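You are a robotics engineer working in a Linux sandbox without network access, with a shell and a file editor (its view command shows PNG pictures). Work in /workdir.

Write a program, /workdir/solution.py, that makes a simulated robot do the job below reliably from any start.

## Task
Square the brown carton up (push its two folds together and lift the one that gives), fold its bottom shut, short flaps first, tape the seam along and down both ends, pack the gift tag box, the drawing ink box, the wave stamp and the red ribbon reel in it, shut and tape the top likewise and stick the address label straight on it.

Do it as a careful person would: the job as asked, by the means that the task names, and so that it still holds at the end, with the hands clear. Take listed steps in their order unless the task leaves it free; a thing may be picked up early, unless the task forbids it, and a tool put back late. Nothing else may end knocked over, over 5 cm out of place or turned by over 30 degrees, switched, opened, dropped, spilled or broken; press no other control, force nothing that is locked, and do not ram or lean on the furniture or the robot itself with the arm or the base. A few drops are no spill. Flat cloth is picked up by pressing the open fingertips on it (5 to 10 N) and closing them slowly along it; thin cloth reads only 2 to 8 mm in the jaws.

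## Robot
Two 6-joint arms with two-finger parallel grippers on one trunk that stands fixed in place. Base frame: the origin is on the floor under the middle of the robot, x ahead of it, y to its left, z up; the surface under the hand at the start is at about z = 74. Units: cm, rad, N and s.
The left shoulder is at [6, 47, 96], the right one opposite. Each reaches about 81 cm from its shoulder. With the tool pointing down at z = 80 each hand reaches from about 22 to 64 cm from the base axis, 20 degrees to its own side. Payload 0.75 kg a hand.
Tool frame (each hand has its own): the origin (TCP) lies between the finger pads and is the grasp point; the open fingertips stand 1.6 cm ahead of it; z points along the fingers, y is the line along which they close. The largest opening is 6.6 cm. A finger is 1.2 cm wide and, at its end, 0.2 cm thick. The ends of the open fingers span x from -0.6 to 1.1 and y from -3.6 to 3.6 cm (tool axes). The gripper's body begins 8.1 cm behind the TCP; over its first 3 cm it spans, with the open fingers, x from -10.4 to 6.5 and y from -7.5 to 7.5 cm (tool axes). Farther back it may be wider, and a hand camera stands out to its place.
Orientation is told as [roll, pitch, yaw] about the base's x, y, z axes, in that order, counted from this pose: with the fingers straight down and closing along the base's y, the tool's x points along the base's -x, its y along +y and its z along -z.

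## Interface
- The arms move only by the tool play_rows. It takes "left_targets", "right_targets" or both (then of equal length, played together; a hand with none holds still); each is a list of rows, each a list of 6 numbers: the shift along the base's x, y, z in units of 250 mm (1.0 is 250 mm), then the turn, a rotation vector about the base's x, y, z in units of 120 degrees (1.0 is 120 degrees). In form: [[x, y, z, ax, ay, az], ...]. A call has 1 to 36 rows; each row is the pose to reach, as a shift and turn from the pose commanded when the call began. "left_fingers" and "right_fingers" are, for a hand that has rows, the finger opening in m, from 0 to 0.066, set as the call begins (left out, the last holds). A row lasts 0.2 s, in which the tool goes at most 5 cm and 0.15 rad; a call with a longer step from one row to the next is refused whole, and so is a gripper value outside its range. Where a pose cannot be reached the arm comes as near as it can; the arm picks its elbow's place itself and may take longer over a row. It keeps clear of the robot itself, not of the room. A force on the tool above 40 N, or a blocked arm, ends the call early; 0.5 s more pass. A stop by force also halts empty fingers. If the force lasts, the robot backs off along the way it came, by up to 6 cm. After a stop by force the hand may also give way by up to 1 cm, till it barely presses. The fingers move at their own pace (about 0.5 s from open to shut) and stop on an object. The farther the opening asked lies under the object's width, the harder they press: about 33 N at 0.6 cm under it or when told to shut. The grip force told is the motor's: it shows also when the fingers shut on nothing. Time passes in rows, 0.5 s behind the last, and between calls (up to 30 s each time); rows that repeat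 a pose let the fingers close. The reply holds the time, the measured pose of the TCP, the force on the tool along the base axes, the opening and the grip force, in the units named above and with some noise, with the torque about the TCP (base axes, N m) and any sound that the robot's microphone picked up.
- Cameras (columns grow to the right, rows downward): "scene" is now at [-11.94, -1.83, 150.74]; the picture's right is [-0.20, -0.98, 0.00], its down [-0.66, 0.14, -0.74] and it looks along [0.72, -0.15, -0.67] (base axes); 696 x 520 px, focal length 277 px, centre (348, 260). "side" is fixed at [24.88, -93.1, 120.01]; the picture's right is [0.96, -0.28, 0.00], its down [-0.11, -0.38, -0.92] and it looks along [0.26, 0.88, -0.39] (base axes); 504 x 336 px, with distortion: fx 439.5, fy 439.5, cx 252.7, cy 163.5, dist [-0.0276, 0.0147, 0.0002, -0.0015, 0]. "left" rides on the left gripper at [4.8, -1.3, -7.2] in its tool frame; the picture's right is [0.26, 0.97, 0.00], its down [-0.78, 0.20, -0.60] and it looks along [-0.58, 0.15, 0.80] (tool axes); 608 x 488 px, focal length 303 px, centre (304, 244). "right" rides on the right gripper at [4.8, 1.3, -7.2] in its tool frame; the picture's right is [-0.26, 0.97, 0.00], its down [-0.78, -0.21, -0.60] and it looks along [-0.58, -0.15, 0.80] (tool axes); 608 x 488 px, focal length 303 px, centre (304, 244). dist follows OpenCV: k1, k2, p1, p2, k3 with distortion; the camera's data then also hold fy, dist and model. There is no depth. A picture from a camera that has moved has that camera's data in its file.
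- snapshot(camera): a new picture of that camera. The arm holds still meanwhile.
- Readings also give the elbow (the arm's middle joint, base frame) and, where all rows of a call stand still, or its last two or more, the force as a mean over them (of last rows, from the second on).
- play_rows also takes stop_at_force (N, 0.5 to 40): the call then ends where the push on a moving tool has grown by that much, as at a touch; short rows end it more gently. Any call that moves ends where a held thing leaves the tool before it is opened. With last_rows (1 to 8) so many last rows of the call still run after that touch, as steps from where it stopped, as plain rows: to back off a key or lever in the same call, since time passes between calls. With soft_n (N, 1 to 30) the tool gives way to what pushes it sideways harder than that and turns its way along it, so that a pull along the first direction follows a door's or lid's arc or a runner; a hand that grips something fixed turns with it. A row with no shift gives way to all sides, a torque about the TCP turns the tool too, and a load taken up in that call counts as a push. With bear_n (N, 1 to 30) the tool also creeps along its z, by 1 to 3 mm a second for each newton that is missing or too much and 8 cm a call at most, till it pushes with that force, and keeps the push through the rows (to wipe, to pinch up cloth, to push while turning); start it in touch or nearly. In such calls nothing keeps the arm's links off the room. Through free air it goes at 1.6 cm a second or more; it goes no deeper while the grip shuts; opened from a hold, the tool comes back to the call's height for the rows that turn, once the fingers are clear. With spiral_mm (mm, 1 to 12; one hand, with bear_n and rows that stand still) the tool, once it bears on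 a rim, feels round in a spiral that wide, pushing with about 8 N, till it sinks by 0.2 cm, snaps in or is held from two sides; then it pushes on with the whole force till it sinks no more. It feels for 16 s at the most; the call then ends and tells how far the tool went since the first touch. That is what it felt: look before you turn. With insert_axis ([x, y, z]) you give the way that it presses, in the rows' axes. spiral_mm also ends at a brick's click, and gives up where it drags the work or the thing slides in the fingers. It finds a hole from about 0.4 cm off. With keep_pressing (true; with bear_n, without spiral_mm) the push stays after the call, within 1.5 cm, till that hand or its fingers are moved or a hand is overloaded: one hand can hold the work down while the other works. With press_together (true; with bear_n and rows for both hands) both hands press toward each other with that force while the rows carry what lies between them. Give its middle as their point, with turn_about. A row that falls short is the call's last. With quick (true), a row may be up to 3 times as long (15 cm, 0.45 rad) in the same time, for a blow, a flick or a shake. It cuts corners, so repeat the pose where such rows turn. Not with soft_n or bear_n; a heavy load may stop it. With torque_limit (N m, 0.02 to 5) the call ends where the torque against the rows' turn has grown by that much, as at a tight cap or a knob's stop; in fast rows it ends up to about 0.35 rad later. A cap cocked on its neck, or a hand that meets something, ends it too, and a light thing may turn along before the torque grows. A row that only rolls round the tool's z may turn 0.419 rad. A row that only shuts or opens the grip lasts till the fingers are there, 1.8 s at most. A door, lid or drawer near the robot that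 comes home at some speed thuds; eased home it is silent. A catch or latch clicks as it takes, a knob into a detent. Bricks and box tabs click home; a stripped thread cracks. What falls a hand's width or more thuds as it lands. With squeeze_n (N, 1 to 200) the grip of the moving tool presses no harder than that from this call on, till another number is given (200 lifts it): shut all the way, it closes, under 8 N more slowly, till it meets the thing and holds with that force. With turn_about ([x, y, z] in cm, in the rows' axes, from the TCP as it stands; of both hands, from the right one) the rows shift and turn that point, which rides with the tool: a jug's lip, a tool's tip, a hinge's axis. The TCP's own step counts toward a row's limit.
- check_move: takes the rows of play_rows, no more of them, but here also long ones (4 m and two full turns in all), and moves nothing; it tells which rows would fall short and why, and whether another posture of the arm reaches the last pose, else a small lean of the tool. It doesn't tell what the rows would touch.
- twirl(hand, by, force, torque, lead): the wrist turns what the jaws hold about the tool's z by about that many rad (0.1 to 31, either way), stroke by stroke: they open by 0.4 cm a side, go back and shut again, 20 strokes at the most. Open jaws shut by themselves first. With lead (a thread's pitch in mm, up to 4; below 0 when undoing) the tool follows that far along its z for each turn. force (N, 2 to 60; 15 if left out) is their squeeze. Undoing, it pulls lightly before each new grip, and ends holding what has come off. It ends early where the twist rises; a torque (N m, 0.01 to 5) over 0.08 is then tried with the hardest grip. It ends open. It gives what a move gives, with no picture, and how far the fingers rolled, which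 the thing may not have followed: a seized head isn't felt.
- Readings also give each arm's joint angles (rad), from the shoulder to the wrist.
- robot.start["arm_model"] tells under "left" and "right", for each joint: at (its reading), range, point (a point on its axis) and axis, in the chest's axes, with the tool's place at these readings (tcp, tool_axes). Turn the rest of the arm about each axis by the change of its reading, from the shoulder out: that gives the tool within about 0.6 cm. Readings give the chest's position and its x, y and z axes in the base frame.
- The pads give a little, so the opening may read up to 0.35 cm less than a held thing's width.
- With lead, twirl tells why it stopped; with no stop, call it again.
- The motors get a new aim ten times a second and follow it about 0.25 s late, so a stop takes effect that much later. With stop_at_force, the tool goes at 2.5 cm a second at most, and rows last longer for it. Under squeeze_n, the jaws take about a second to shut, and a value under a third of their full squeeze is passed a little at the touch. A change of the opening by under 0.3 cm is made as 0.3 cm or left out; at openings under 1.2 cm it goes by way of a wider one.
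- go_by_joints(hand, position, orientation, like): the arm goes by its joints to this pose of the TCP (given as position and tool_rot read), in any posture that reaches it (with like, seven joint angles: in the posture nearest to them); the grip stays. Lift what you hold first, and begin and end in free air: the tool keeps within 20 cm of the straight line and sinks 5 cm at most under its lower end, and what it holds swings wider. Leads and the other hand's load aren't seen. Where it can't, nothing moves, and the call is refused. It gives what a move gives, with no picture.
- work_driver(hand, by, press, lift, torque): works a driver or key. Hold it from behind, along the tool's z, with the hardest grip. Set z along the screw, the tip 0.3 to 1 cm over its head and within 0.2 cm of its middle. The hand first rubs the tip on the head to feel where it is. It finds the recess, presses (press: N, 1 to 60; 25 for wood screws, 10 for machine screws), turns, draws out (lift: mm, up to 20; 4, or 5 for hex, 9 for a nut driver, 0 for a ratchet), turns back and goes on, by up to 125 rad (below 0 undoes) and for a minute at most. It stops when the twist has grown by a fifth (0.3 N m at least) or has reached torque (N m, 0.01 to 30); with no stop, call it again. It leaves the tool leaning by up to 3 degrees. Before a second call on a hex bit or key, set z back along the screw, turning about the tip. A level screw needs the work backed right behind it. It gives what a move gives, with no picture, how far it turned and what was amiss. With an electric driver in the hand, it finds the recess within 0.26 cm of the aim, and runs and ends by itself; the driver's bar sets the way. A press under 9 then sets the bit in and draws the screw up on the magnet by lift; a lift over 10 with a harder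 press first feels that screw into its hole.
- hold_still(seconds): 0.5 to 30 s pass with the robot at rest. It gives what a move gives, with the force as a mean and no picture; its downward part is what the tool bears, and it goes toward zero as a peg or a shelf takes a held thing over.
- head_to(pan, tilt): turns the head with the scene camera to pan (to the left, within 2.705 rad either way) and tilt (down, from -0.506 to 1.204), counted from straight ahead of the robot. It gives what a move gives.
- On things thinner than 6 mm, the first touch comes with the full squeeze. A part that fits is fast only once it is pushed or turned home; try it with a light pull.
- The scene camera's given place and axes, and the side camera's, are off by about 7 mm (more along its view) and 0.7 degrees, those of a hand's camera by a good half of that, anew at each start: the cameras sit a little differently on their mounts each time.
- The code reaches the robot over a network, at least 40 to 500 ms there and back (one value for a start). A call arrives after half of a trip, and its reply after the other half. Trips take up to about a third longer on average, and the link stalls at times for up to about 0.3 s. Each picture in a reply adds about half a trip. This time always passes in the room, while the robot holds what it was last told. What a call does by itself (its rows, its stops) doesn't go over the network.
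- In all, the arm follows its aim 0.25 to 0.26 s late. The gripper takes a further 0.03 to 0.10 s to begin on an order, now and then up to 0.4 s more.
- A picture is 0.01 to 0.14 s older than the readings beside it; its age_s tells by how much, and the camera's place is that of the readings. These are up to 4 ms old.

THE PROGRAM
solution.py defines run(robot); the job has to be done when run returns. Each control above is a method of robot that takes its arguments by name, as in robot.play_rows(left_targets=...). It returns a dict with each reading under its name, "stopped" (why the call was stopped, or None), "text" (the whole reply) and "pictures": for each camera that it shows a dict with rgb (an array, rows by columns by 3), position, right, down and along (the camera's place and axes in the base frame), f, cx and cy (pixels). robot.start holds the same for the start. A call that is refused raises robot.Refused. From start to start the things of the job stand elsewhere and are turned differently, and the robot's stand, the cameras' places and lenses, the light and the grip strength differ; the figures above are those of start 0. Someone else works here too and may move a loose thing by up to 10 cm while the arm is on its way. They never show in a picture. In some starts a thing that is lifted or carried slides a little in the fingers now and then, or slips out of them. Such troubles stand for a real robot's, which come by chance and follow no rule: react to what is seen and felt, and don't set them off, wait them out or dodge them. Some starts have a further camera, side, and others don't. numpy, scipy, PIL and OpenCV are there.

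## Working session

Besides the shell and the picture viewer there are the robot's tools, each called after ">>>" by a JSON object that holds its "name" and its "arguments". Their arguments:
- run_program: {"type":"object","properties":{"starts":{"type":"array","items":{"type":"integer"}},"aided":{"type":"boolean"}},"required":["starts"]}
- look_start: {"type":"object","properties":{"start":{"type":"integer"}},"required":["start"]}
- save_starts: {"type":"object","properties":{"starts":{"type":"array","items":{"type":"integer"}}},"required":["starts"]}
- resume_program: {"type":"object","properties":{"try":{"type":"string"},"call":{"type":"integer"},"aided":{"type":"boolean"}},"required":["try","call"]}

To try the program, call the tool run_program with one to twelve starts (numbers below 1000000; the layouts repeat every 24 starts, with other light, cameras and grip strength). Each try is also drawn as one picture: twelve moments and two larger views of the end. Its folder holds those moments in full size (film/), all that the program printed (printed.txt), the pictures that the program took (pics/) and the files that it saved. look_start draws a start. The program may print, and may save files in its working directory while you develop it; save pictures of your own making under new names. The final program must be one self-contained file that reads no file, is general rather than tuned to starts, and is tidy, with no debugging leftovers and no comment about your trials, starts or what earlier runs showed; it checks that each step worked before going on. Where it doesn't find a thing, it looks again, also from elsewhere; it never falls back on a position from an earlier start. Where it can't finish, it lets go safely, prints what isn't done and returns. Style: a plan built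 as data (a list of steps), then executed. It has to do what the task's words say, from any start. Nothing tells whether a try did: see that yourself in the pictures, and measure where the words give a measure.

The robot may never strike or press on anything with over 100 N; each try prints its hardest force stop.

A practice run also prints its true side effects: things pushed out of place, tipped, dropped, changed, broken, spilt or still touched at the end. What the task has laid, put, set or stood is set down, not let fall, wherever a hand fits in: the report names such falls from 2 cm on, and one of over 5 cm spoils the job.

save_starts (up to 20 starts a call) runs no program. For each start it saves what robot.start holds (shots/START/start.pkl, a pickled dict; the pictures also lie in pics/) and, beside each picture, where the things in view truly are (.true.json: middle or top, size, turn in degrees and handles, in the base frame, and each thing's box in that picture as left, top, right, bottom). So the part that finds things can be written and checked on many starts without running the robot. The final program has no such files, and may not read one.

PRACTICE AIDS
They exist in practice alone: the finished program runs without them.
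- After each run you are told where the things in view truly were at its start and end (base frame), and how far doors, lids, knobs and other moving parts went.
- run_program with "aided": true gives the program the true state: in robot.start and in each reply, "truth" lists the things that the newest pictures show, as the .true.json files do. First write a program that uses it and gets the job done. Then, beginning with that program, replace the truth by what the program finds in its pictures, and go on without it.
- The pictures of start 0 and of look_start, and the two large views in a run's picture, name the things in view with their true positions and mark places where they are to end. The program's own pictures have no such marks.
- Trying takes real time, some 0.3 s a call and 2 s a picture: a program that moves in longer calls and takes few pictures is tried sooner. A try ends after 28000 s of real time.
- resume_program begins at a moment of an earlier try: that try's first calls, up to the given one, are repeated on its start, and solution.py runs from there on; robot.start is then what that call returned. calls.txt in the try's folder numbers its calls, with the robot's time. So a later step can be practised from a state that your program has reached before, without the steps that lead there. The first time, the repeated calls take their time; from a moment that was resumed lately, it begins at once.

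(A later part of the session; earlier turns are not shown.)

```bash
cd /workdir; cat src/f_handling.py
```

```text
# ---------------------------------------------------------------- taking and setting down

GUN_GRIP = (vec(4.5, 0, -0.5), aim(0, 42, 180))
GUN_HULL = np.vstack([cuboid((-6.5, 24.7), (-4.4, 1), (-2.9, 2.9)), drum(12.6, 2.5, 5.3, (-2.9, 2.9), 8)])
GUN_WEIGHT = 4.4


def hand_points(width):
    fingers = [(x, side * y, TIP - d) for d in np.arange(0, 8.2, 1.35) for side in (1, -1)
               for x in (-0.35 - 0.15 * d, 0.85 + 0.25 * d) for y in (width / 2, width / 2 + 0.2 + 0.4 * d)]
    return np.vstack([fingers, cuboid((-2.2, 2.2), np.linspace(-8, 8, 7), (-7,)), cuboid((4, 6.5), (-3, 0, 3), (-7, -9))])


def obstacles(job, but=None):
    """Upright blocks around what stands on the table: (x, y, yaw), half length, half width, top."""
    blocks = [(place[:3], *(vec(*goods.size[:2]) / 2 * (0.9 if goods is REEL else 1)), place[3] + goods.size[2])
              for goods, place in job.places.items() if goods is not but and place is not None]
    blocks.append((job.label[:3] + level(job.label[2]) * 2.2, 7.5, 6.2, LABEL_HEIGHT + 0.5))
    if job.gun is not None:
        blocks.append((job.gun + level(job.gun[2]) * 9 + level(job.gun[2] + 90) * 1.7, 15.7, 6.2, TABLE + 5.8))
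    if job.tube is not None:
        blocks.append((job.tube[:3] + level(job.tube[2] - 90) * 7, 12.3, 17.2, TABLE + 1))
    if job.box is not None:
        blocks.append((vec(*job.box.middle[:2], job.box.heading), LENGTH / 2 + 1, WIDTH / 2 + 2, job.floor - 2))
    return blocks


def clearance(points, blocks):
    least = 9.0
    for (x, y, yaw), half_length, half_width, top in blocks:
        local = (points - vec(x, y, top)) @ yawed(yaw)
        beyond = np.column_stack([abs(local[:, :2]) - (half_length, half_width), local[:, 2]])
        least = min(least, (np.linalg.norm(beyond.clip(0), axis=1) + beyond.max(1).clip(None, 0)).min())
    return least


def grasp_pose(goods, place, heading, tilt, beyond=0.0):
    """beyond: how far beyond the thing's middle the fingertips take it."""
    ahead = beyond + goods.depth / 2 * math.tan(math.radians(tilt))
    return tip_at(at_height(place, place[3] + goods.size[2] - goods.depth) + level(heading) * ahead, aim(heading, tilt))


def opening_for(goods):
    return min(WIDEST, goods.size[1] + 1.9)


def merit(job, hand, goods, place, heading, tilt):
    """How well a hand can come down around a thing; below 0 if it cannot."""
    pose = grasp_pose(goods, place, heading, tilt)
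    room, joints = job.arms[hand].posture_for([shifted(pose, UP * 7), pose])
    if room < 0.04:
        return -9.0
    clear = clearance(pose[0] + hand_points(opening_for(goods)) @ pose[1].T, obstacles(job, goods))
    return min(clear - 0.2, 1.0) + min(room, 0.3) * (clear > 0.2) * (joints[4] > 0) - abs(tilt - 20) * 0.004


def best_grasp(job, hand, goods, place, tilts=(20, 8, 30, 42)):
    """(merit, heading, tilt) of the best way to take a thing."""
    outward = heading_of(place[:3] - job.arms[hand].shoulder)
    headings = [wrap(place[2] + turn) for turn in range(0, 360, goods.period) if abs(wrap(place[2] + turn - outward)) < 125]
    return max((merit(job, hand, goods, place, heading, tilt) - abs(wrap(heading - outward)) * 0.001, heading, tilt)
               for heading in headings for tilt in tilts)


def search_goods(job, goods):
    """Look for a thing that is not where it was."""
    job.places[goods] = None
    for picture in views(job):
        for y in (0, -40, -80):
            job.places[goods] = find_goods(picture, goods, vec(48, y, 0, TABLE), 24)
            if job.places[goods] is not None:
                return
    raise Trouble(f'the {goods.name} is not to be seen')


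def close_in(job, hand, goods, heading, tilt, beyond):
    """Bring the open fingers around a thing by the hand's camera; returns the heading, or None if the thing is elsewhere."""
    planned = job.places[goods]
    for reach in (13, 3):
        place = find_goods(job.look(hand), goods, job.places[goods], reach)
        if place is None: log('lost', goods.name, reach)
        if place is None and reach > 3:
            search_goods(job, goods)
            return None
        if place is None:
            break
        job.places[goods] = np.append(place[:3], TABLE)
        turn = 0 if goods is REEL else wrap(place[2] - heading, goods.period)
        log(goods.name, hand, round(heading), tilt, 'moved', place[:2] - planned[:2], round(turn), 'z', place[3] - 74)
        if norm(place[:2] - planned[:2]) > 4 or abs(turn) > 20:
            return None
        heading, place[3] = heading + turn, TABLE + np.clip(place[3] - TABLE, -0.4, 0.6)
        pose = grasp_pose(goods, place, heading, tilt, beyond)
        job.move({hand: shifted(pose, UP * (goods.depth + 1.3))}, speed=8)
        job.settle(hand, within=0.15)
    return heading if job.descend(hand, pose) else None


def pick(job, hand, goods, tilts=(20, 8, 30, 42), beyond=0.0):
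    """Take a thing from the table; False if this hand cannot get at it."""
    arm = job.arms[hand]
    if job.places[goods] is None:
        search_goods(job, goods)
    for _ in range(5):
        worth, heading, tilt = best_grasp(job, hand, goods, job.places[goods], tilts)
        if worth < -1:
            return False
        pose = grasp_pose(goods, job.places[goods], heading, tilt, beyond)
        job.travel({hand: [shifted(pose, UP * 9 - level(heading) * (6 - tilt / 10)), pose]}, job.floor, {hand: opening_for(goods)})
        heading = close_in(job, hand, goods, heading, tilt, beyond)
        if heading is None:
            continue
        job.grip(hand, 0, 6, squeeze_n=16)
        log('   width', arm.width)
        if abs(arm.width - goods.size[1] + 0.15) > 0.5:
            raise Trouble(f'the {goods.name} is not rightly in the fingers ({arm.width} cm)')
        corners = goods_shape(goods)(vec(*job.places[goods][:2], heading, TABLE))[0][1]
        arm.load = (corners - arm.pose[0]) @ arm.pose[1]
        job.held[hand], job.places[goods] = (goods, tilt, beyond), None
        job.shift(hand, UP * 2.5, speed=6)
        return True
    raise Trouble(f'the {goods.name} does not stay where it is seen')


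def check_hold(job, hand):
    if job.arms[hand].width < job.held[hand][0].size[1] - 1:
        raise Slipped(f'the {job.held[hand][0].name} has slipped')


def put(job, hand, place):
    """Set what a hand holds down on the table."""
    goods, tilt, beyond = job.held[hand]
    pose = grasp_pose(goods, place, place[2], tilt, beyond)
    job.travel({hand: [shifted(pose, UP * 2), pose]}, job.floor)
    check_hold(job, hand)
    job.settle(hand, within=0.4)
    job.move({hand: shifted(pose, -UP * 0.15)}, speed=4, hold=1)
    job.arms[hand].load, job.held[hand], job.places[goods] = None, None, place
    job.grip(hand, opening_for(goods), 3)
    job.shift(hand, UP * (goods.depth + 2), speed=8)


def room_for(job, goods, place):
    body = placed(cuboid(*(np.linspace(-size / 2, size / 2, 4) for size in goods.size[:2]), (-2,)), place, TABLE)
    return min(clearance(body, obstacles(job, goods)), body[:, 0].min() - job.edge)


def drag(job, ways, force):
    """Press with the fingertips at the first pose of each way and drag what is under them along it."""
    job.press({hand: way[0] for hand, way in ways.items()}, force)
    job.move({hand: way[1:] for hand, way in ways.items()}, speed=6, hold=2)
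    job.move({hand: shifted(way[-1], UP * 2.5) for hand, way in ways.items()}, speed=8, push=dict.fromkeys(ways, NONE))


def raking_way(goods, place, by, axes):
    """The fingertips on top of a thing, a little behind its middle so that it does not tip."""
    top = at_height(place, TABLE + goods.size[2] + 0.4) - unit(by) * 0.6 - unit(at_height(axes[:, 2], 0)) * 0.3
    return [tip_at(top + by * share, axes) for share in (0, 0.5, 1)]


def plan_rake(job, goods):
    """The hand, its axes and the shift that bring a thing best within reach."""
    place, options = job.places[goods], []
    for by in (level(heading) * distance for distance in (5, 8, 12) for heading in range(90, 271, 20)):
        target = place + np.append(by, 0)
        on_table = target[1] <= max(place[1], job.label[1] + 2)
        if not on_table or room_for(job, goods, target) < 0.5 or room_for(job, goods, (place + target) / 2) < -0.5:
            continue
        worth = max(best_grasp(job, hand, goods, target)[0] for hand in HANDS) + 0.2 * abs(unit(by) @ level(place[2]))
        for hand, tilt, turn in itertools.product(HANDS, (28, 38, 46), (0, -25, 25)):
            axes = aim(heading_of(place[:3] - job.arms[hand].shoulder) + turn, tilt)
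            way = raking_way(goods, place, by, axes)
            clear = min(clearance(tcp + hand_points(0) @ axes.T, obstacles(job, goods)) for tcp, _ in way)
            if clear > 0.3 and job.arms[hand].posture_for([shifted(way[0], UP * 6)] + way)[0] > 0.04:
                options.append((worth + min(clear, 1.5) * 0.3 - norm(by) * 0.01 - tilt * 0.003, hand, axes, by))
    if not options:
        raise Trouble(f'no hand can get at the {goods.name}')
    return max(options, key=lambda option: option[0])[1:]


def rake(job, goods):
    """Slide a thing that no hand can take to where one can."""
    hand, axes, by = plan_rake(job, goods)
    planned = job.places[goods]
    way = raking_way(goods, planned, by, axes)
    job.park(OTHER[hand])
    job.travel({hand: [shifted(way[0], UP * 7 - unit(at_height(axes[:, 2], 0)) * 3)] + way}, job.floor, {hand: 5})
    job.settle(hand)
    place = find_goods(job.look(hand), goods, planned, 13)
    log('rake', goods.name, hand, planned, place, by, ti(goods.name))
    job.places[goods] = None if place is None else np.append(place[:3], TABLE)
    if place is None or norm(place[:2] - planned[:2]) > 4:
        return
    way = raking_way(goods, place, by, axes)
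    job.move({hand: shifted(way[0], UP * 2)}, speed=8, fingers={hand: 0})
    job.settle(hand)
    drag(job, {hand: way}, 6)
    job.places[goods][:2] += by[:2]


def free_place(job, hand, spots):
    """Of these spots, the first one with room for what a hand holds and where the right hand can take it again."""
    goods, tilt, _ = job.held[hand]
    options = []
    for rank, (x, y) in enumerate(spots):
        outward = heading_of(vec(x, y, 0) - job.arms[hand].shoulder)
        for turn in (0, -35, 35):
            place = vec(x, y, outward + turn, TABLE)
            worth = min(room_for(job, goods, place) - 0.5, merit(job, hand, goods, place, place[2], tilt))
            if worth > 0 and hand == 'left':
                worth = min(worth, best_grasp(job, 'right', goods, place, (20, 30))[0])
            if worth > 0.9:
                return place
            options.append((worth, -rank, turn, place))
    worth, _, _, place = max(options, key=lambda option: option[:3])
    if worth < -0.5:
        raise Trouble(f'there is no room for the {goods.name}')
    return place


def is_aside(job, goods):
    return job.places[goods] is not None and job.places[goods][1] < -66


def shelf_spots(job):
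    return [(job.edge + x, y) for x, y in ((7, -90), (19, -89), (7, -78), (19, -77), (8, -100), (28, -78))]


def set_down(job, hand):
    """The right hand sets what it holds aside; the left one sets it in the middle, for the right one to take."""
    middle = [(job.edge + x, y) for y in (1, 4, -2, 12) for x in (8, 12, 5, 16, 20)]
    put(job, hand, free_place(job, hand, middle if hand == 'left' else shelf_spots(job)))


def move_one(job, hands, waiting):
    """Move the one of these goods that is best to take; False if none of the hands can take any."""
    options = [(best_grasp(job, hand, goods, job.places[goods])[0], hand, goods) for hand in hands for goods in waiting]
    worth, hand, goods = max(options, key=lambda o: o[0] + 2 * (o[1] == 'right' and o[0] > 0.3))
    if worth > 0.3:
        job.park(OTHER[hand])
        if pick(job, hand, goods):
            set_down(job, hand)
    elif 'left' in hands:
        rake(job, goods)
    return worth > 0.3 or 'left' in hands


def move_aside(job, hands):
    """Carry the goods out of the carton's way to the right."""
    for _ in range(16):
        for goods in GOODS:
            if job.places[goods] is None:
                search_goods(job, goods)
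        waiting = [goods for goods in GOODS if not is_aside(job, goods)]
        if not waiting or not move_one(job, hands, waiting):
            return
    raise Trouble('the goods are still in the way')


def gun_grip(place):
    return at_height(place, GUN_MIDDLE) + yawed(place[2]) @ GUN_GRIP[0], yawed(place[2]) @ GUN_GRIP[1]


def take_gun(job):
    arm = job.right
    if arm.load is not None:
        return
    for _ in range(4):
        planned = job.gun
        pose = gun_grip(planned)
        job.travel({'right': [shifted(pose, UP * 8), pose]}, job.floor, {'right': 5.5})
        job.gun = find_gun(job.look('right'), planned, 12)
        t = SPY.fresh.get('blue tape gun')
        log('gun', planned, job.gun, t and (t['handles'], t['yaw']))
        if job.gun is None:
            job.gun = next((found for picture in views(job) if (found := find_gun(picture, planned, 16)) is not None), planned)
        elif norm(job.gun[:2] - planned[:2]) < 3.5:
            break
    else:
        raise Trouble('the tape gun is not to be found')
    pose = gun_grip(job.gun)
    job.move({'right': shifted(pose, UP * 3.5)}, speed=10)
    job.settle('right')
    job.move({'right': pose}, speed=6, hold=1)
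    job.grip('right', 0, 5, squeeze_n=200)
    if not 1.6 < arm.width < 3.0:
        raise Trouble(f'the tape gun is not rightly in the fingers ({arm.width} cm)')
    if job.gun_home is None:
        job.gun_home = job.gun
    arm.load, job.gun, job.gun_hold = (GUN_HULL - GUN_GRIP[0]) @ GUN_GRIP[1], None, (vec(4.7, 0, 0), aim(0, 46, 180))
    job.shift('right', UP * 4, speed=6, push={'right': UP * GUN_WEIGHT})


def lay_gun(job, place):
    pose = gun_grip(place)
    job.travel({'right': [shifted(pose, UP * 5), pose]}, job.floor + 1.5, push={'right': UP * GUN_WEIGHT})
    job.move({'right': shifted(pose, UP * 0.6)}, speed=4, push={'right': NONE}, hold=1)
    job.right.load, job.gun = None, place
    job.grip('right', 5.5)
    job.shift('right', UP * 6 - level(place[2]) * 2, speed=8)


def park_gun(job):
    take_gun(job)
    lay_gun(job, vec(job.edge + 12, -63, 0))


def return_gun(job):
    take_gun(job)
    lay_gun(job, job.gun_home)
```

```bash
cd /workdir; cat src/g_carton.py
```

```text
# ---------------------------------------------------------------- squaring the carton

FLAT_Y, FLAT_HEADING = -16.5, 18.0
ASTRIDE = 3.0


def on_flat(tube, along, across, z=TABLE + 1.6):
    return placed(vec(along, across, 0), tube, z)


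def lay_out_carton(job):
    """Slide the flat carton to where both hands reach its folds, pressing on it with the fingertips."""
    wanted = vec(max(42.5, job.edge + 8.5), FLAT_Y, FLAT_HEADING)
    for _ in range(7):
        job.park()
        tube = find_flat_carton(job.look())
        if tube is None:
            raise Trouble('the flat carton is not to be seen')
        job.tube = tube
        distance, turn = norm(tube[:2] - wanted[:2]), wanted[2] - tube[2]
        log('flat', tube); tc()
        if distance < 1.8 and abs(turn) < 6:
            return
        stages = [tube[:3] + (wanted - tube[:3]) * share for share in np.linspace(0, 1, 5)]
        spots = {'left': (-3, 6, -62, 42), 'right': (-3, -16, 45, 25)}
        ways = {hand: [tip_at(on_flat(stage, along, across), aim(heading, tilt)) for stage in stages]
                for hand, (along, across, heading, tilt) in spots.items()}
        if job.left.posture_for(ways['left'])[0] < 0.05 or distance > 5:
            ways = {'right': [tip_at(on_flat(vec(*stage[:2], tube[2]), 0, -7), aim(45, 25)) for stage in stages]}
        job.travel({hand: [shifted(way[0], UP * 2)] + way for hand, way in ways.items()}, job.floor, dict.fromkeys(ways, 0))
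        drag(job, ways, 7)
    raise Trouble('the flat carton does not slide into place')


def fold_point(tube, angle):
    """The outside of the upper right fold when the side walls stand at this angle."""
    across = -LENGTH / 2 - WIDTH * cosd(angle) - np.interp(angle, (0, 90, 150), (0.3, 0.2, 0))
    return on_flat(tube, 0, across, TABLE + BOARD + WIDTH * sind(angle) + np.interp(angle, (2, 40, 90), (-0.1, 0.2, 0.35)))


def right_hand_at(tube, point, tilt, width):
    """The right hand leaning to the left, with its front fingertip at a point and the other one behind and below it."""
    front = level(tube[2] + 90) * cosd(tilt) + UP * sind(tilt)
    return tip_at(point - front * (width / 2 + 0.1), aim(tube[2] + 90, tilt, -90))


def astride(tube, angle, back=0.0, above=0.0):
    """The right hand with one fingertip on the top wall and the other finger against the fold."""
    tilt = np.interp(angle, (90, 150), (42, 22))
    overlap = ASTRIDE * (cosd(tilt) + sind(tilt) / math.tan(math.radians(max(angle, 90 - tilt))))
    point = at_height(fold_point(tube, angle), TABLE + 2 * BOARD + WIDTH * sind(angle) + above)
    return right_hand_at(tube, point + level(tube[2] + 90) * (overlap - back), tilt, ASTRIDE)


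def facing_fold(tube, angle, distance):
    """The open right hand with the fold midway between its fingertips, so far ahead of them."""
    axes = aim(tube[2] + 90, 42, -90)
    return tip_at(fold_point(tube, angle) - axes[:, 2] * distance, axes)


def left_stop(tube, tilt, back=0.0):
    """The left fingertips on the table at the lower left fold."""
    return tip_at(on_flat(tube, 0, LENGTH / 2 + 0.4 + back, TABLE + 0.1), aim(FLAT_HEADING - 100, tilt, -90))


def wall_angle(job, reach=4, turns=(0,)):
    """Find the carton lying on its side; returns how far its side walls stand open."""
    picture = job.look()
    fits = [locate(picture, tube_shape, vec(*job.tube[:3], angle, TABLE), reach, turns, (2, 2, 5, 12, 0)) for angle in (2, 18, 34, 55, 76, 94)]
    fit = max(fits, key=lambda fit: fit.edges * fit.fill)
    fit = refine(picture, tube_shape, fit.values, (1, 1, 3, 8, 0), slack=1)
    log('tube', fit.values, fit.edges, fit.fill, fit.shown); tc()
    if not fit.good or fit.edges < 0.65:
        raise Trouble('the carton is not to be seen')
    job.tube = fit.values
    job.floor = max(LOW_FLOOR, TABLE + WIDTH * sind(min(job.tube[3], 90)) + 4)
    return job.tube[3]


def find_tube(job):
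    job.park()
    return wall_angle(job, 13, range(-40, 41, 8))


def lift_fold(job):
    """Push the two folds of the flat carton together and lift the right one, till it stays somewhat open."""
    tube = job.tube
    leftward, stop = level(tube[2] + 90), left_stop(tube, 31)
    first = right_hand_at(tube, fold_point(tube, 2), 32, 1.3)
    first = shifted(first, UP * (TABLE + TIP * cosd(32) + 0.85 * sind(32) - first[0][2]))
    outside = {'left': left_stop(tube, 31, 1.7), 'right': shifted(first, -leftward * 1.7)}
    job.travel({'left': [shifted(outside['left'], UP * 4), stop, left_stop(tube, 43)],
                'right': [shifted(outside['right'], UP * 4)] + [astride(tube, angle) for angle in (10, 60, 110, 140)]},
               LOW_FLOOR, {'left': 0, 'right': 1.3})
    job.align(*HANDS)
    job.press(outside, 2)
    job.move({'left': stop, 'right': first}, speed=2, hold=1, push={'left': -leftward * 3 - UP * 2, 'right': leftward * 3 - UP})
    job.stay(HANDS, 6, push={'left': -leftward * 17 - UP * 2, 'right': leftward * 17})
    job.floor = TABLE + WIDTH + 4
    for angle, force, speed in ((7, 17, 2), (14, 13, 2.5), (25, 11, 3), (40, 9, 4), (55, 7, 4), (68, 6, 4), (45, 2, 6)):
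        push = unit(stop[0] - fold_point(tube, angle)) * force
        job.move({'left': stop, 'right': right_hand_at(tube, fold_point(tube, angle), 32, 1.3)}, speed=speed, hold=1,
                 push={'left': -at_height(push, 0) - UP * 2, 'right': push})
    job.move({'right': right_hand_at(tube, fold_point(tube, 20) - leftward * 2, 32, 1.3)}, speed=6, push={'right': NONE})
    job.move({'right': facing_fold(tube, 25, 7)}, fingers={'right': 5.5})
    if wall_angle(job) < 10:
        raise Trouble('the fold has not lifted')


def push_back(job):
    """Push the carton back to the right where it has crept away."""
    tube = job.tube
    way = [left_stop(tube, 45, back) for back in (2.5, FLAT_Y - tube[1])]
    job.travel({'left': [shifted(way[0], UP * 3)] + way}, job.floor, {'left': 0})
    job.align('left')
    job.press({'left': way[0]}, 2)
    job.move({'left': way[1]}, speed=5, hold=1, push={'left': NONE})
    job.move({'left': shifted(left_stop(tube, 45, FLAT_Y - tube[1] + 4), UP * 3)}, speed=8)
    tube[:2] += level(tube[2] + 90)[:2] * (FLAT_Y - tube[1])


def straddle_fold(job):
    """Put the left hand at the lower left fold as a stop, and the right one astride the upper right fold."""
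    tube = job.tube
    angle, stop = tube[3], left_stop(tube, 43)
    if job.left.goal[0][2] > TABLE + 4:
        job.travel({'left': [shifted(left_stop(tube, 43, 2.5), UP * 4), stop],
                    'right': [facing_fold(tube, angle, 5)] + [astride(tube, stage) for stage in (angle, 90, 140)]},
                   job.floor, {'left': 0, 'right': 5.5})
        job.align(*HANDS)
        job.press({'left': left_stop(tube, 43, 2.5)}, 2)
    else:
        job.move({'right': facing_fold(tube, angle, 4)}, speed=6)
        job.align('right')
    job.move({'left': stop, 'right': facing_fold(tube, angle, 1)}, speed=4, push={'left': -UP * 2})
    job.move({'right': facing_fold(tube, angle, -1.5)}, speed=4)
    job.move({'right': astride(tube, angle, 0.5)}, speed=3, fingers={'right': ASTRIDE})


def push_open(job):
    """Push the side walls upright, then bear on the top so that the carton stays without the stop."""
    tube, arm = job.tube, job.right
    leftward, stop = level(tube[2] + 90), left_stop(tube, 43)

    def push_to(angle):
        force = np.interp(angle, (20, 60), (7, 5))
        job.move({'left': stop, 'right': astride(tube, angle)}, speed=4,
                 push={'left': -leftward * force - UP * 2, 'right': leftward * force - UP * np.interp(angle, (30, 86), (1, 8))})
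        arms(f'{angle:.0f}')

    job.floor = TABLE + WIDTH + 4
    for angle in np.linspace(tube[3], 92, math.ceil(abs(92 - tube[3]) / 15) + 1):
        push_to(angle)
    seen = wall_angle(job)
    if seen < 70:
        raise Trouble('the side walls have not come up')
    if seen < 88:
        angle += 92 - seen
        push_to(angle)
    for _ in range(6):
        job.stay(HANDS, 3, push={'left': NONE, 'right': leftward * 5 - UP * 12})
        arms('bear', ['right'])
        if arm.force[2] > 17:
            break
        arm.trim = arm.trim - UP * np.clip((21 - arm.force[2]) / 15, 0.3, 0.8)
    job.move({'left': [shifted(stop, leftward + UP * 0.7), shifted(stop, leftward * 14 + UP * 12)]}, speed=12)
    job.tube = tube
    arms('left off'); tc(snap=True)
    return angle


def bend(job, angle):
    """Bend the carton past square as far as it goes and let it spring back."""
    tube, arm = job.tube, job.right
    for stage in np.linspace(angle, 139, 6)[1:]:
        arm.trim = arm.trim * np.interp(stage, (110, 135), (1, 0.6))
        push = level(tube[2] + 90) * np.interp(stage, (90, 115), (5, 2)) - UP * np.interp(stage, (100, 135), (12, 9))
        job.move({'right': astride(tube, stage)}, speed=5, push={'right': push})
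        arms(f'{stage:.0f}', ['right'])
    job.stay(['right'], 15)
    arms('over', ['right']); tc(snap=True)
    arm.trim = NONE
    job.move({'right': [astride(tube, 139 - 54 * share, 1.5 * share, 2 * share) for share in np.linspace(0.2, 1, 5)]},
             speed=7, push={'right': NONE}, fingers={'right': 5})
    job.move({'right': facing_fold(tube, 88, 7)}, fingers={'right': WIDEST})


def square_carton(job):
    for _ in range(7):
        angle = find_tube(job)
        if angle > 84:
            return
        if job.tube[1] > FLAT_Y + 9:
            push_back(job)
            continue
        if angle < 10:
            lift_fold(job)
        straddle_fold(job)
        bend(job, push_open(job))
    raise Trouble('the carton does not stay square')


# ---------------------------------------------------------------- turning the carton

ON_FLAPS, ON_BOTTOM, HALF_HEIGHT = TABLE + 12.1, TABLE + 5.25, 5.25


@dataclass
class Box:
    """The standing carton; folds as in box_shape."""
    middle: np.ndarray
    heading: float
    skew: float = 0.0
    folds: np.ndarray = field(default_factory=lambda: np.zeros(4))

    @property
    def along(self):
        return level(self.heading)

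    @property
    def across(self):
        return level(self.heading + 90)

    @property
    def top(self):
        return self.middle + UP * HALF_HEIGHT

    def hinge(self, flap):
        """The middle of an upper flap's hinge and the way out of the carton there."""
        sign, across = (1, -1)[flap % 2], level(self.heading + 90 - self.skew)
        if flap < 2:
            return self.middle + across * sign * (WIDTH + BOARD) / 2 + UP * LONG_HINGE, self.across * sign
        return self.middle + self.along * sign * (LENGTH + BOARD) / 2 + UP * SHORT_HINGE, np.cross(across, UP) * sign


def fit_box(picture, box, reach, turn):
    shape, guess = box_shape(box.middle[2]), vec(*box.middle[:2], box.heading, 0, *box.folds)
    guesses = [search(picture, shape, guess, reach, turns) for turns in ([0], range(-turn, turn + 1, 6))]
    guesses += [guesses[0] + np.eye(8)[2] * turn for turn in (-8, 8)]
    fits = [refine(picture, shape, start, (2, 2, 8, 8, 10, 10, 10, 10), slack=2) for start in guesses]
    return refine(picture, shape, max(fits, key=lambda fit: fit.edges * fit.fill).values, (1, 1, 5, 5, 8, 8, 8, 8), slack=1)


def find_box(job, park=HANDS):
    if park:
        job.park(*park)
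    for reach, turn in ((12, 30), (28, 84)):
        fit = fit_box(job.look(), job.box, reach, turn)
        log('box', fit.values, fit.edges, fit.fill, fit.shown); tc()
        if fit.good and fit.edges > 0.6:
            break
    if not fit.good:
        raise Trouble('the carton is not to be seen')
    job.box = Box(at_height(fit.values, job.box.middle[2]), fit.values[2], fit.values[3], fit.values[4:])
    job.floor = job.box.middle[2] + LONG_HINGE + FLAP * max(0, *map(cosd, job.box.folds)) + 2.5
    return job.box


def work_spot(job, y):
    return vec(np.clip(job.edge + 9.5, 43.5, 44.5), y, 0)


def stand_up(job):
    """Take the carton by its end walls and turn it a quarter, so that its bottom flaps point up."""
    tube = job.tube
    heading = tube[2] + 90
    leftward = level(heading)
    middle = on_flat(tube, 0, -WIDTH / 2 * cosd(tube[3]), TABLE + BOARD + WIDTH / 2)

    def hands(at, turn, clear=0.0):
        touch = at + about(leftward, turn) @ (UP * 1.8 - level(tube[2]) * 2.5)
        return {'right': tip_at(touch - leftward * (10.6 + clear), aim(heading, 90, 90 + turn)),
                'left': tip_at(touch + leftward * (10.6 + clear), aim(heading + 180, 73))}

    high, end = at_height(middle, ON_FLAPS + 4.4), at_height(work_spot(job, -13), ON_FLAPS - 0.2)
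    carry = [hands(high, turn) for turn in range(0, 91, 15)] + [hands(end + UP * 2.7, 90)]
    job.travel(each_hand([hands(middle + UP * 4, 0, 5), hands(middle, 0)] + carry), job.floor, {'left': 0, 'right': WIDEST})
    job.move(hands(middle, 0, 3), speed=8)
    job.align(*HANDS)
    job.move(hands(middle, 0, 0.3), speed=4)
    job.move(hands(middle, 0), hold=4, push={'right': leftward * 4.5, 'left': -leftward * 4.5})
    arms('squeezed'); tc(snap=True)
    job.move(each_hand(carry[:4]), speed=7); tc('half', True)
    job.move(each_hand(carry[4:]), speed=7); tc('up', True)
    job.move(hands(end, 90), speed=4, hold=1)
    job.move(hands(end, 90, 1), hold=2, push=dict.fromkeys(HANDS, NONE))
    job.move(hands(end, 90, 5), speed=7)
    job.box, job.tube, job.floor = Box(at_height(end, ON_FLAPS), heading - 180), None, ON_FLAPS + 15
    find_box(job)


def each_hand(pairs):
    return {hand: [pair[hand] for pair in pairs] for hand in pairs[0]}


def swing(job, spot, heading, flap):
    """Pinch a standing flap and slide the carton to a spot and a heading."""
    box = job.box
    (hinge, outward), fold = box.hinge(flap), box.folds[flap]
    rise = UP * cosd(fold) - outward * sind(fold)
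    shift, turn = at_height(spot - box.middle, 0), heading - box.heading
    ways = [[(box.middle + shift * share + yawed(turn * share) @ (hinge - box.middle + rise * (FLAP - 2)),
              yawed(turn * share) @ aim(heading_of(outward), fold, roll)) for share in np.linspace(0, 1, 7)] for roll in (90, -90)]
    way = max(ways, key=lambda way: job.right.posture_for(way)[0])
    job.travel({'right': [shifted(way[0], rise * 5)] + way}, job.floor, {'right': 4.5})
    job.align('right')
    job.move({'right': way[0]}, speed=8)
    job.grip('right', 0, 4, squeeze_n=200)
    log('pinch', job.right.width)
    if not 0.05 < job.right.width < 0.8:
        raise Trouble('the flap is not in the fingers')
    job.move({'right': way[1:]}, speed=8, spin=0.5, hold=1)
    job.settle('right', within=0.5, free=(1, 1, 0))
    job.grip('right', 3, 2)
    job.shift('right', yawed(turn) @ rise * 5)
    job.box = Box(box.middle + shift, heading, box.skew, box.folds)


def bring_box(job, y, heading, flap):
    for slack in (1.5, 2.7, 3.2, 3.5):
        box = find_box(job)
        if norm((box.middle - work_spot(job, y))[:2]) < slack and abs(box.heading - heading) < 2.5 * slack:
            return
        swing(job, work_spot(job, y), heading, flap)
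    raise Trouble('the carton does not come into place')


# ---------------------------------------------------------------- folding

def fold_pair(job, flaps, tilt, left_turn, force):
    """Fold two opposite flaps in at once, so that the carton stays where it is."""
    hinges = dict(zip(HANDS, map(job.box.hinge, flaps)))
    first = min(0, *job.box.folds[list(flaps)])

    def hands(angle, clear=0.4):
        radius = np.interp(angle, (60, 95), (5.3, 4.7))
        return {hand: tip_at(hinge + UP * (radius * cosd(angle) + clear * sind(angle)) - outward * (radius * sind(angle) - clear * cosd(angle)),
                             aim(heading_of(-outward) + left_turn * (hand == 'left'), tilt)) for hand, (hinge, outward) in hinges.items()}

    job.travel(each_hand([hands(first, 3), hands(45), hands(98)]), job.floor, {'right': WIDEST, 'left': 0 if left_turn else WIDEST})
    job.align(*HANDS)
    job.move(hands(first), speed=6)
    for angle in [*np.arange(75, first, -15)[::-1], 98]:
        job.move(hands(angle), speed=4, hold=1,
                 push={hand: -(outward * cosd(angle) + UP * sind(angle)) * force for hand, (_, outward) in hinges.items()})
        for _ in range(3 * (angle < 90)):
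            lags = [(arm.pose[0] - arm.goal[0]) @ hinges[hand][1] for hand, arm in job.arms.items()]
            if max(lags) < 0.5:
                break
            if sum(lags) > 3:
                job.move(hands(first, 3), speed=6, push=dict.fromkeys(HANDS, NONE))
                raise Trouble('the flaps do not give')
            for arm in job.arms.values():
                arm.trim = arm.trim + 0.9 * np.clip(arm.goal[0] - arm.pose[0], -1.5, 1.5)
            job.stay(HANDS, 2)
        for arm in job.arms.values():
            arm.trim = arm.trim * np.interp(angle, (30, 45, 60, 75), (1, 0.75, 0.5, 0))
    job.stay(HANDS, 12)
    arms('folded'); tc(snap=True)
    job.move(each_hand([hands(70, 1.5), hands(45, 2)]), speed=8, push=dict.fromkeys(HANDS, NONE))
    job.box.folds[list(flaps)] = 50


def crease(job, flap):
    """Straddle an end wall and pinch its half-folded flap far down, so that it springs back to level; False if it did not go."""
    box = job.box
    hinge, outward = box.hinge(flap)

    def pose(width, height):
        return tip_at(hinge + box.across * 1.2 - outward * (width / 2 - max(0.3, width - 3.2)) + UP * height, aim(box.heading + 90, 8))

    job.travel({'right': [pose(4.5, 8), pose(4.5, -3.5)]}, job.floor, {'right': 4.5})
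    job.align('right')
    job.move({'right': [pose(4.5, 4), pose(4.5, -3.5)]}, speed=6)
    for width, rows in ((3.4, 2), (2.1, 10)):
        job.move({'right': pose(width, -3.5)}, fingers={'right': width}, hold=rows, squeeze_n=14)
    arms('crease', ['right']); tc(snap=True)
    creased = job.right.width < 2.7 and job.right.pose[0][2] - job.right.goal[0][2] < 1.2
    job.move({'right': pose(4.5, -3.5)}, fingers={'right': 4.5}, hold=1)
    job.move({'right': pose(4.5, 6)}, speed=10)
    return creased


def crease_short_flaps(job):
    for flap in (2, 3):
        for _ in range(3):
            find_box(job)
            if crease(job, flap):
                job.box.folds[flap] = 88
                break
        else:
            raise Trouble('a short flap does not go down')


def fold_short_flaps(job):
    box = job.box
    if box.heading > 0:
        box.heading, box.folds = box.heading - 180, box.folds[[1, 0, 3, 2]]
    fold_pair(job, (3, 2), 58, 0, 2)
    crease_short_flaps(job)


def fold_long_flaps(job):
    fold_pair(job, (0, 1), 52, 25, 5)
    if min(find_box(job).folds[:2]) < 35:
        raise Trouble('a long flap still stands')
```

```bash
cd /workdir; cat src/h_tape.py
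```

```text
# ---------------------------------------------------------------- taping

ROLLER = vec(23.5, -3.2, 0)
ROLL, TAPE_WIDTH = vec(12.45, 2.7, 0), 4.8
# The roller's way, counted from the middle of the carton's top: (along, up, lean of the gun, push along, push up).
TO_FAR_END = [(15, -3, 4, 0, 0), (14.5, -6, 0, 0, 0)]
UP_FAR_END = [(11.6, -6, 0, -6, 0), (11.6, -4, 3, -6, 0), (11.6, -2, 6, -6, 0)]
ONTO_TOP = [(11.6, 0, 9, -5, 0), (11.9, 2.2, 12, 0, 0), (9.5, 2.2, 17, 0, 0), (9, 1.3, 18, 0, -5), (7.3, 1.3, 21, 0, -6), (5.3, 1.3, 24, 0, -6)]
ALONG_TOP = [(2, 1.3, 30, 0, -6), (-1.5, 1.3, 36, 0, -6), (-5, 1.3, 42, 0, -6), (-8, 1.3, 46, 0, -6)]
DOWN_NEAR_END = [(-10.5, 1, 49, 0, 0), (-13.2, 0.6, 52, 0, 0), (-13, -1.5, 55, 0, 0), (-11.6, -3, 57, 4, 0), (-11.6, -4.8, 58, 4, 0),
                 (-11.6, -6.6, 58, 4, 0)]
CUT = [(-11.6, -6.6, 44, 4, 0), (-11.6, -6.6, 36, 4, 0), (-11.8, -6.6, 30, 4, 0), (-12, -6.6, 24, 5, 0)]


def roller_at(box, along, up):
    return box.top + box.along * along + UP * up


def gun_at(job, along, up, lean, across=0.0):
    """The tool pose that puts the gun's roller there."""
    box = job.box
    x, y = box.along * sind(lean) - UP * cosd(lean), box.along * cosd(lean) + UP * sind(lean)
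    axes = np.column_stack([x, y, np.cross(x, y)])
    return roller_at(box, along, up) + box.across * across + axes @ (job.gun_hold[0] - ROLLER), axes @ job.gun_hold[1]


def gun_axes(job):
    return job.right.pose[1] @ job.gun_hold[1].T


def on_gun(job, points):
    """Where points of the held gun are."""
    return job.right.pose[0] + (points - job.gun_hold[0]) @ gun_axes(job).T


def sight_gun(job, shift_spread, bank_spread):
    """See how far the hand is off to the side and how far the gun has turned in it; returns how many of its parts were seen."""
    picture, axes = job.look(), gun_axes(job)
    view = (picture.eye - on_gun(job, ROLL)) @ axes
    facing = [level(heading_of(view) + turn) for turn in range(-60, 61, 15)]
    parts = [('tape', TAPE_WIDTH, [ROLL + way * 5.3 for way in facing])]
    if abs(view[0]) < 1.8 * abs(view[1]):
        parts += [('tape', TAPE_WIDTH, [ROLLER + way * 1.2 for way in facing]),
                  ('blue', 2.8 + 2.1 * abs(view[2] / view[1]), [vec(x, 0, 0) for x in np.arange(-4.5, 2)])]
    rows = []
    for paint, width, points in parts:
        seen = [(point[0], offset) for point in points
                if (offset := band_offset(picture, paint, on_gun(job, point), axes[:, 2], width)) is not None and abs(offset) < 5 * shift_spread]
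        if seen:
            x, offset = np.median(seen, 0)
            rows.append((1, math.radians(x - job.gun_hold[0][0]), offset))
            log('    part', paint, x, len(seen), offset)
    table = np.array(rows + [(0.3 / shift_spread, 0, 0), (0, 0.3 / bank_spread, 0)])
    shift, bank = np.linalg.lstsq(table[:, :2], table[:, 2], rcond=None)[0]
    job.right.seen_off(axes[:, 2] * shift)
    job.gun_hold = job.gun_hold[0], rot_y(math.radians(bank)) @ job.gun_hold[1]
    tg(shift, bank)
    return len(rows)


def roll_tape(job, stages):
    """Lead the roller along its way: in the middle by sight, and on the top by feel."""
    box, arm = job.box, job.right
    for along, up, lean, push_along, push_up in stages:
        job.move({'right': gun_at(job, along, up, lean)}, speed=3.5, spin=0.3, hold=1,
                 push={'right': box.along * push_along + UP * (push_up + GUN_WEIGHT)})
        log('stage', along, up, lean, 'w', arm.width, len(job.heard))
        sight_gun(job, 0.3, 1.5)
        off = on_gun(job, ROLLER) - roller_at(box, along, up)
        arm.trim = arm.trim - box.across * 0.6 * np.clip(off @ box.across, -1, 1)
        if push_up:
            arm.seen_off(-UP * 0.7 * np.clip(off[2], -1.5, 1.5))


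def hold_flaps(job):
    """Press both long flaps down with the open left hand."""
    box = job.box
    pose = tip_at(box.top - box.along * 4, aim(box.heading - 28, 45))
    job.travel({'left': [shifted(pose, UP * 7), pose]}, job.floor, {'left': WIDEST})
    job.align('left')
    job.move({'left': shifted(pose, UP * 1.5)}, speed=5)
    if job.press({'left': pose}, 11)['left'] > 1.6:
        raise Trouble('the flaps do not lie flat')
    box.folds[:] = 90
    find_box(job, park=())


def hold_at(job, along, across):
    """Shift the left hand to press elsewhere on the top."""
    box = job.box
    pose = tip_at(box.top + box.along * along + box.across * across, aim(box.heading - 65, 55))
    job.shift('left', UP * 2.5, speed=8, push={'left': NONE})
    job.move({'left': shifted(pose, UP * 2.5)}, fingers={'left': 0})
    job.settle('left')
    job.press({'left': pose}, 13)


def start_tape(job):
    """Set the tape's end on the far end wall and roll up it; the roll is heard paying out once the tape has stuck."""
    arm = job.right
    for spread in ((1.5, 5), (0.5, 2)):
        job.move({'right': gun_at(job, 15, 2, 12)}, speed=10)
        job.settle('right')
        if sight_gun(job, *spread) < 2:
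            raise Trouble('the tape gun is not to be seen in the hand')
    arm.bearing = (ROLLER - job.gun_hold[0]) @ job.gun_hold[1]
    for _ in range(4):
        roll_tape(job, TO_FAR_END)
        job.heard = []
        roll_tape(job, UP_FAR_END)
        if 'rip' in job.heard:
            return
        arm.seen_off(job.box.along * 1.3)
    raise Trouble('the tape does not stick')


def cut_tape(job):
    """Lean the gun's blade into the tape till it is heard to part."""
    job.heard = []
    roll_tape(job, CUT[:-1])
    if 'snap' not in job.heard:
        roll_tape(job, CUT[-1:])
    job.move({'right': gun_at(job, -16.5, -5, 36)}, speed=5, push={'right': UP * GUN_WEIGHT})
    job.right.bearing = NONE
    job.shift('right', UP * 12, speed=10)


def tape_seam(job):
    find_box(job)
    take_gun(job)
    stages = TO_FAR_END + UP_FAR_END + ONTO_TOP + ALONG_TOP + DOWN_NEAR_END + CUT
    job.travel({'right': [gun_at(job, 15, 0, 10, -16), gun_at(job, 15, 2, 12)] + [gun_at(job, *stage[:3]) for stage in stages]},
               LOW_FLOOR, push={'right': UP * GUN_WEIGHT})
    hold_flaps(job)
    start_tape(job)
    roll_tape(job, ONTO_TOP)
    hold_at(job, 0, 5.2)
    roll_tape(job, ALONG_TOP)
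    hold_at(job, 2, 0.5)
    job.stay(['left'], 2, push={'left': -job.box.along * 3 - UP * 14})
    roll_tape(job, DOWN_NEAR_END)
    cut_tape(job)
    job.stay(['left'], 2, push={'left': NONE})
    job.shift('left', UP * 3, speed=8)
    job.park('left')


def check_tape(job, put_away):
    """The tape has to lie on the middle of the top and reach down the near end; if it does not, tape once more."""
    box = find_box(job)
    picture = job.look()
    spots = [(along, 0) for along in range(-8, 9, 4)] + [(-10.35, -1.5), (-10.35, -3)]
    offsets = [band_offset(picture, 'tape', roller_at(box, *spot), box.across, TAPE_WIDTH) for spot in spots]
    log('tape', *offsets, '|', *[band_offset(picture, 'tape', roller_at(box, -10.35, -d), box.across, TAPE_WIDTH) for d in (4, 5, 6, 7, 8)])
    if sum(offset is None or abs(offset) > 2 for offset in offsets) > 2:
        tape_seam(job)
        put_away(job)
        raise Trouble('the tape did not cover the seam')


# ---------------------------------------------------------------- turning the carton over

PIVOT = 3.4


def by_sides(pivot, heading, turn=0, clear=0.0):
    """Both hands at the carton's long walls, the right one turned so far about the line between them."""
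    leftward, half = level(heading + 90), WIDTH / 2 + BOARD + clear
    askew = np.interp(heading, (-29, -8), (1, 0))
    return {'right': tip_at(pivot - leftward * half, aim(heading + 90, 90, 180 - turn) @ rot_y(math.radians(-17 * cosd(turn)))),
            'left': tip_at(pivot + leftward * half, aim(heading - 81 + 24 * askew, 72 - 16 * askew))}


def squeeze(heading, force):
    return {'right': level(heading + 90) * force, 'left': -level(heading + 90) * force}


def take_sides(job, pivot, onward, width, force):
    heading = job.box.heading
    job.travel(each_hand([by_sides(pivot + UP * 5, heading, clear=5), by_sides(pivot, heading)] + onward), job.floor, {'left': 0, 'right': width})
    job.move(by_sides(pivot, heading, clear=3), speed=8)
    job.align(*HANDS)
    job.move(by_sides(pivot, heading, clear=0.3), speed=4)
    job.move(by_sides(pivot, heading), hold=4, push=squeeze(heading, force))
    arms('squeezed')


def leave_sides(job, pivot, turn):
    job.move(by_sides(pivot, job.box.heading, turn, 1), hold=2, push=dict.fromkeys(HANDS, NONE))
    job.move(by_sides(pivot + UP * 3, job.box.heading, turn, 5), speed=8)


def slide_box(job, y, heading):
    """Slide the carton on its flaps between both hands."""
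    for _ in range(4):
        box = find_box(job)
        shift, turn = at_height(work_spot(job, y) - box.middle, 0), heading - box.heading
        if norm(shift) < 2.5 and abs(turn) < 7:
            return
        pivot = box.middle - UP * 2
        stages = [(pivot + shift * share, box.heading + turn * share) for share in (1 / 3, 2 / 3, 1)]
        take_sides(job, pivot, [by_sides(*stage) for stage in stages], WIDEST, 4)
        for stage in stages:
            job.move(by_sides(*stage), speed=6, push=squeeze(stage[1], 4))
        box.middle, box.heading = box.middle + shift, heading
        leave_sides(job, pivot + shift, 0)
    raise Trouble('the carton does not come into place')


def turn_over(job):
    """Lift the carton between both hands and turn it onto its taped bottom.  It is held near its open end, so its weight helps."""
    box = find_box(job)
    high, low = at_height(box.middle, TABLE + 16), at_height(box.middle, ON_BOTTOM + PIVOT)
    carry = [by_sides(high, box.heading, turn) for turn in range(0, 181, 15)] + [by_sides(low + UP * 3, box.heading, 180)]
    take_sides(job, box.middle - UP * PIVOT, carry, 4, 6.5)
    job.move(each_hand(carry[:1]), speed=7); tc('up', True)
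    job.move(each_hand(carry[1:7]), speed=7); tc('half', True)
    job.move(each_hand(carry[7:13]), speed=7); tc('over', True)
    job.move(each_hand(carry[13:]), speed=7); tc('low', True)
    job.move(by_sides(low - UP * 0.3, box.heading, 180), speed=4, hold=1)
    job.box, job.floor = Box(at_height(low, ON_BOTTOM), box.heading, -box.skew), ON_BOTTOM + 15
    leave_sides(job, low, 180)
    find_box(job)


# ---------------------------------------------------------------- packing

def spread_flaps(job):
    """Bend the long flaps outward, out of the hand's way."""
    for _ in range(3):
        box = find_box(job)
        if max(box.folds[:2]) < -15:
            return
        outward = {'left': box.across, 'right': -box.across}

        def hands(out, up):
            return {hand: tip_at(box.middle + outward[hand] * ((WIDTH + BOARD) / 2 + out) + UP * (LONG_HINGE + up),
                                 aim(heading_of(-outward[hand]) + 25 * (hand == 'left'), 40)) for hand in HANDS}

        way = [hands(*stage) for stage in ((-2.7, 5.2), (0, 5.2), (2.5, 4.5), (4, 3.3), (4.6, 2.3))]
        job.travel(each_hand([hands(-2.7, 10.5)] + way), job.floor, {'left': 0, 'right': 5})
        job.align(*HANDS)
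        job.move(way[0], speed=6)
        job.move(each_hand(way[1:]), speed=4, hold=4, push={hand: outward[hand] * 3 - UP * 2 for hand in HANDS})
        arms('spread'); tc('', True)
        job.move(hands(1, 11), push=dict.fromkeys(HANDS, NONE))
        box.folds[:2] = -28
    raise Trouble('the long flaps do not stay spread')


def pack(job, goods, along, across, slant, beyond):
    """Set a thing down in the carton.  slant: how far the hand leans toward the end where the thing goes."""
    box, arm = find_box(job), job.right
    for _ in range(5):
        if pick(job, 'right', goods, (22,), beyond):
            break
        move_one(job, HANDS, [goods])
    else:
        raise Trouble(f'the right hand cannot get at the {goods.name}')
    axes = about(box.across, -slant) @ aim(heading_of(box.across * across), 22)
    foot = TABLE + 2 * BOARD - (arm.load @ axes[2]).min()

    def pose(share, z):
        return at_height(box.middle, z) + box.along * along * share + box.across * across, axes

    job.travel({'right': [pose(0.7, box.top[2] + 11), pose(1, foot)]}, job.floor)
    job.align('right')
    job.move({'right': pose(0.7, foot + 5)}, speed=8)
    job.settle('right')
    job.move({'right': pose(1, foot + 3.5)}, speed=5)
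    check_hold(job, 'right')
    job.lower('right', pose(1, foot - 0.5))
    arms('in', ['right']); job.look('right'); log('   before', ti(goods.name))
    arm.load, job.held['right'] = None, None
    del job.places[goods]
    job.grip('right', min(WIDEST, arm.width + 1.2), 3)
    job.move({'right': [pose(1, arm.goal[0][2] + 2), pose(0.7, arm.goal[0][2] + 5), pose(0.7, box.top[2] + 10)]}, speed=8)
    job.look('right'); log('   after', ti(goods.name))


# ---------------------------------------------------------------- the label

LABEL_ASIDE = 2.4


def shut_shape(values):
    """The taped carton.  Parameters: x, y, heading, height of its top."""
    a, b = LENGTH / 2 + BOARD, WIDTH / 2 + BOARD
    return [('card tape', placed(cuboid((-a, a), (-b, b), (-2 * HALF_HEIGHT, 0)), values, values[3]))]


def sheet_shape(values):
    """The label in the air.  Parameters: the middle of its near edge, then its heading, slope and bank."""
    axes = Rotation.from_euler('ZYX', values[3:], degrees=True).as_matrix()
    return [('white', values[:3] + cuboid((0, 11.4), (-3.8, 3.8), (0,)) @ axes.T)]


def label_over(box, above, ahead):
    return tip_at(box.top + box.across * LABEL_ASIDE + box.along * (ahead - 4.6) + UP * above, aim(box.heading, 70, -90))


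def drag_box(job, y, heading):
    """Slide the shut carton with the fingertips of both hands on its top."""
    for _ in range(4):
        box = find_box(job)
        shift, turn = at_height(work_spot(job, y) - box.middle, 0), heading - box.heading
        if norm(shift) < 2.5 and abs(turn) < 8:
            return
        spots = {'left': (-5, 4.5, -60, 45), 'right': (4, -4.5, 45, 25)}
        ways = {hand: [tip_at(box.top + UP * 0.3 + shift * share + yawed(box.heading + turn * share) @ vec(along, across, 0), aim(toward, tilt))
                       for share in np.linspace(0, 1, 5)] for hand, (along, across, toward, tilt) in spots.items()}
        if job.left.posture_for(ways['left'])[0] < 0.05:
            ways = {'right': [tip_at(box.top + UP * 0.3 + shift * share, aim(45, 25)) for share in (0, 1)]}
        job.travel({hand: [shifted(way[0], UP * 2.5)] + way for hand, way in ways.items()}, job.floor, dict.fromkeys(ways, 0))
        job.align(*ways)
        drag(job, ways, 7)
        box.middle, box.heading = box.middle + shift, heading
    raise Trouble('the carton does not come into place')


def take_label(job):
    """Pinch the label's free edge and draw it off the feeder."""
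    arm = job.left
    seen = find_label(job.look(), job.label, 12)
    job.label = job.label if seen is None else seen
    edge, heading = at_height(job.label, LABEL_HEIGHT) - level(job.label[2]) * 5.7, job.label[2]

    def pose(back, above):
        return edge - level(heading) * (0.4 + back) + UP * (0.5 + above), aim(heading, 70, -90)

    job.travel({'left': [pose(6, 2), pose(0, 0), pose(11, 14), label_over(job.box, 10, 1.5)]}, job.floor, {'left': 3})
    for back, above, slack in ((6, 2, 2.5), (3, 0.6, 1)):
        job.move({'left': pose(back, above)}, speed=6)
        job.settle('left')
        fit = refine(job.look('left'), sheet_shape, vec(*edge, heading, 0, 0), (2, 2, 1, 6, 4, 4), slack=slack, on_dark=True)
        log('label', fit.values - vec(*edge, heading, 0, 0), fit.edges, fit.fill, fit.shown, ti('address label'))
        if not fit.good:
            raise Trouble('the label is not to be seen from the hand')
        edge, heading = fit.values[:3], fit.values[3]
    job.move({'left': pose(0, 0)}, speed=4)
    job.settle('left', within=0.15)
    for back in (0, 0.4):
        job.move({'left': pose(back, 0)}, speed=4)
        job.grip('left', 0, 5, squeeze_n=200)
        arms('pinch', ['left'])
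        if arm.width < 0.25:
            break
        job.grip('left', 3)
    else:
        job.move({'left': pose(6, 2)}, speed=6)
        raise Trouble('more than the label is in the fingers')
    job.move({'left': [pose(3, 0), pose(7, 1), pose(11, 6), pose(11, 14)]}, speed=6)
    job.move({'left': label_over(job.box, 10, 1.5)}, speed=10)
    if find_label(job.look(), job.label, 1) is not None:
        raise Trouble('the label is still on the feeder')


def dab(box, along, across):
    return tip_at(box.top + box.along * along + box.across * across, aim(box.heading + 70, 18))


def lay_label(job):
    """Lower the label, far end first, onto the top as the left camera sees it; the right hand holds it while the left one lets go."""
    box = seen = find_box(job, park=('right',))
    job.move({'left': label_over(box, 10, 1.5)}, speed=10)
    job.settle('left')
    fit = refine(job.look('left'), shut_shape, vec(*box.middle[:2], box.heading, box.top[2]), (1.5, 1.5, 4, 1), slack=2.5)
    if fit.edges > 0.5:
        seen = Box(vec(*fit.values[:2], fit.values[3] - HALF_HEIGHT), fit.values[2])
    log('over', seen.middle - box.middle, seen.heading - box.heading, fit.edges, ti('address label'))
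    job.move({'left': label_over(seen, 7.5, 1.5)}, speed=5)
    job.settle('left')
    job.move({'left': [label_over(seen, *stage) for stage in ((6, 1.5), (4.5, 1), (3, 0.5), (1.5, 0.1), (0.7, 0))]}, speed=4, hold=1)
    spot = dab(box, 2, LABEL_ASIDE)
    job.travel({'right': [shifted(spot, UP * 3), spot]}, job.floor + 3, {'right': 0})
    job.align('right')
    job.press({'right': spot}, 6)
    job.grip('left', 1.2)
    job.move({'left': [label_over(seen, *stage) for stage in ((1, -2), (1.5, -6), (9, -8))]}, speed=4)
    job.shift('right', UP * 3, speed=6, push={'right': NONE})


def label_on_box(job):
    """How far along and across the top the label lies, and how far it is turned."""
    box = find_box(job)
    place = find_label(job.look(), vec(*box.top[:2], box.heading, box.top[2] + 0.1), 8)
    if place is None:
        raise Trouble('the label is not on the carton')
    off = at_height(place - np.append(box.top, 0), 0)
    log('on box', off @ box.along, off @ box.across, wrap(place[2] - box.heading, 180), ti('address label'))
    return off @ box.along, off @ box.across, wrap(place[2] - box.heading, 180)


def press_label(job):
    along, across, _ = label_on_box(job)
    spots = [dab(job.box, along + x, across + y) for x, y in ((-1.5, 0), (-4.4, 0), (-4.4, 2.4), (0, 2.4), (4.4, 2.4), (4.4, -2.4), (0, -2.4), (-4.4, -2.4))]
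    job.travel({'right': [shifted(spots[0], UP * 3)] + spots}, job.floor, {'right': 0})
    job.align('right')
    job.press({'right': spots[0]}, 6)
    for spot in spots[1:]:
        job.shift('right', UP * 1.8, speed=6, push={'right': NONE})
        job.move({'right': shifted(spot, UP * 1.8)}, speed=8)
        job.move({'right': spot}, speed=4, hold=2, push={'right': -UP * 6})
    job.shift('right', UP * 3, speed=6, push={'right': NONE})


def check_label(job):
    if abs(label_on_box(job)[2]) > 8:
        raise Trouble('the label does not lie straight')
```

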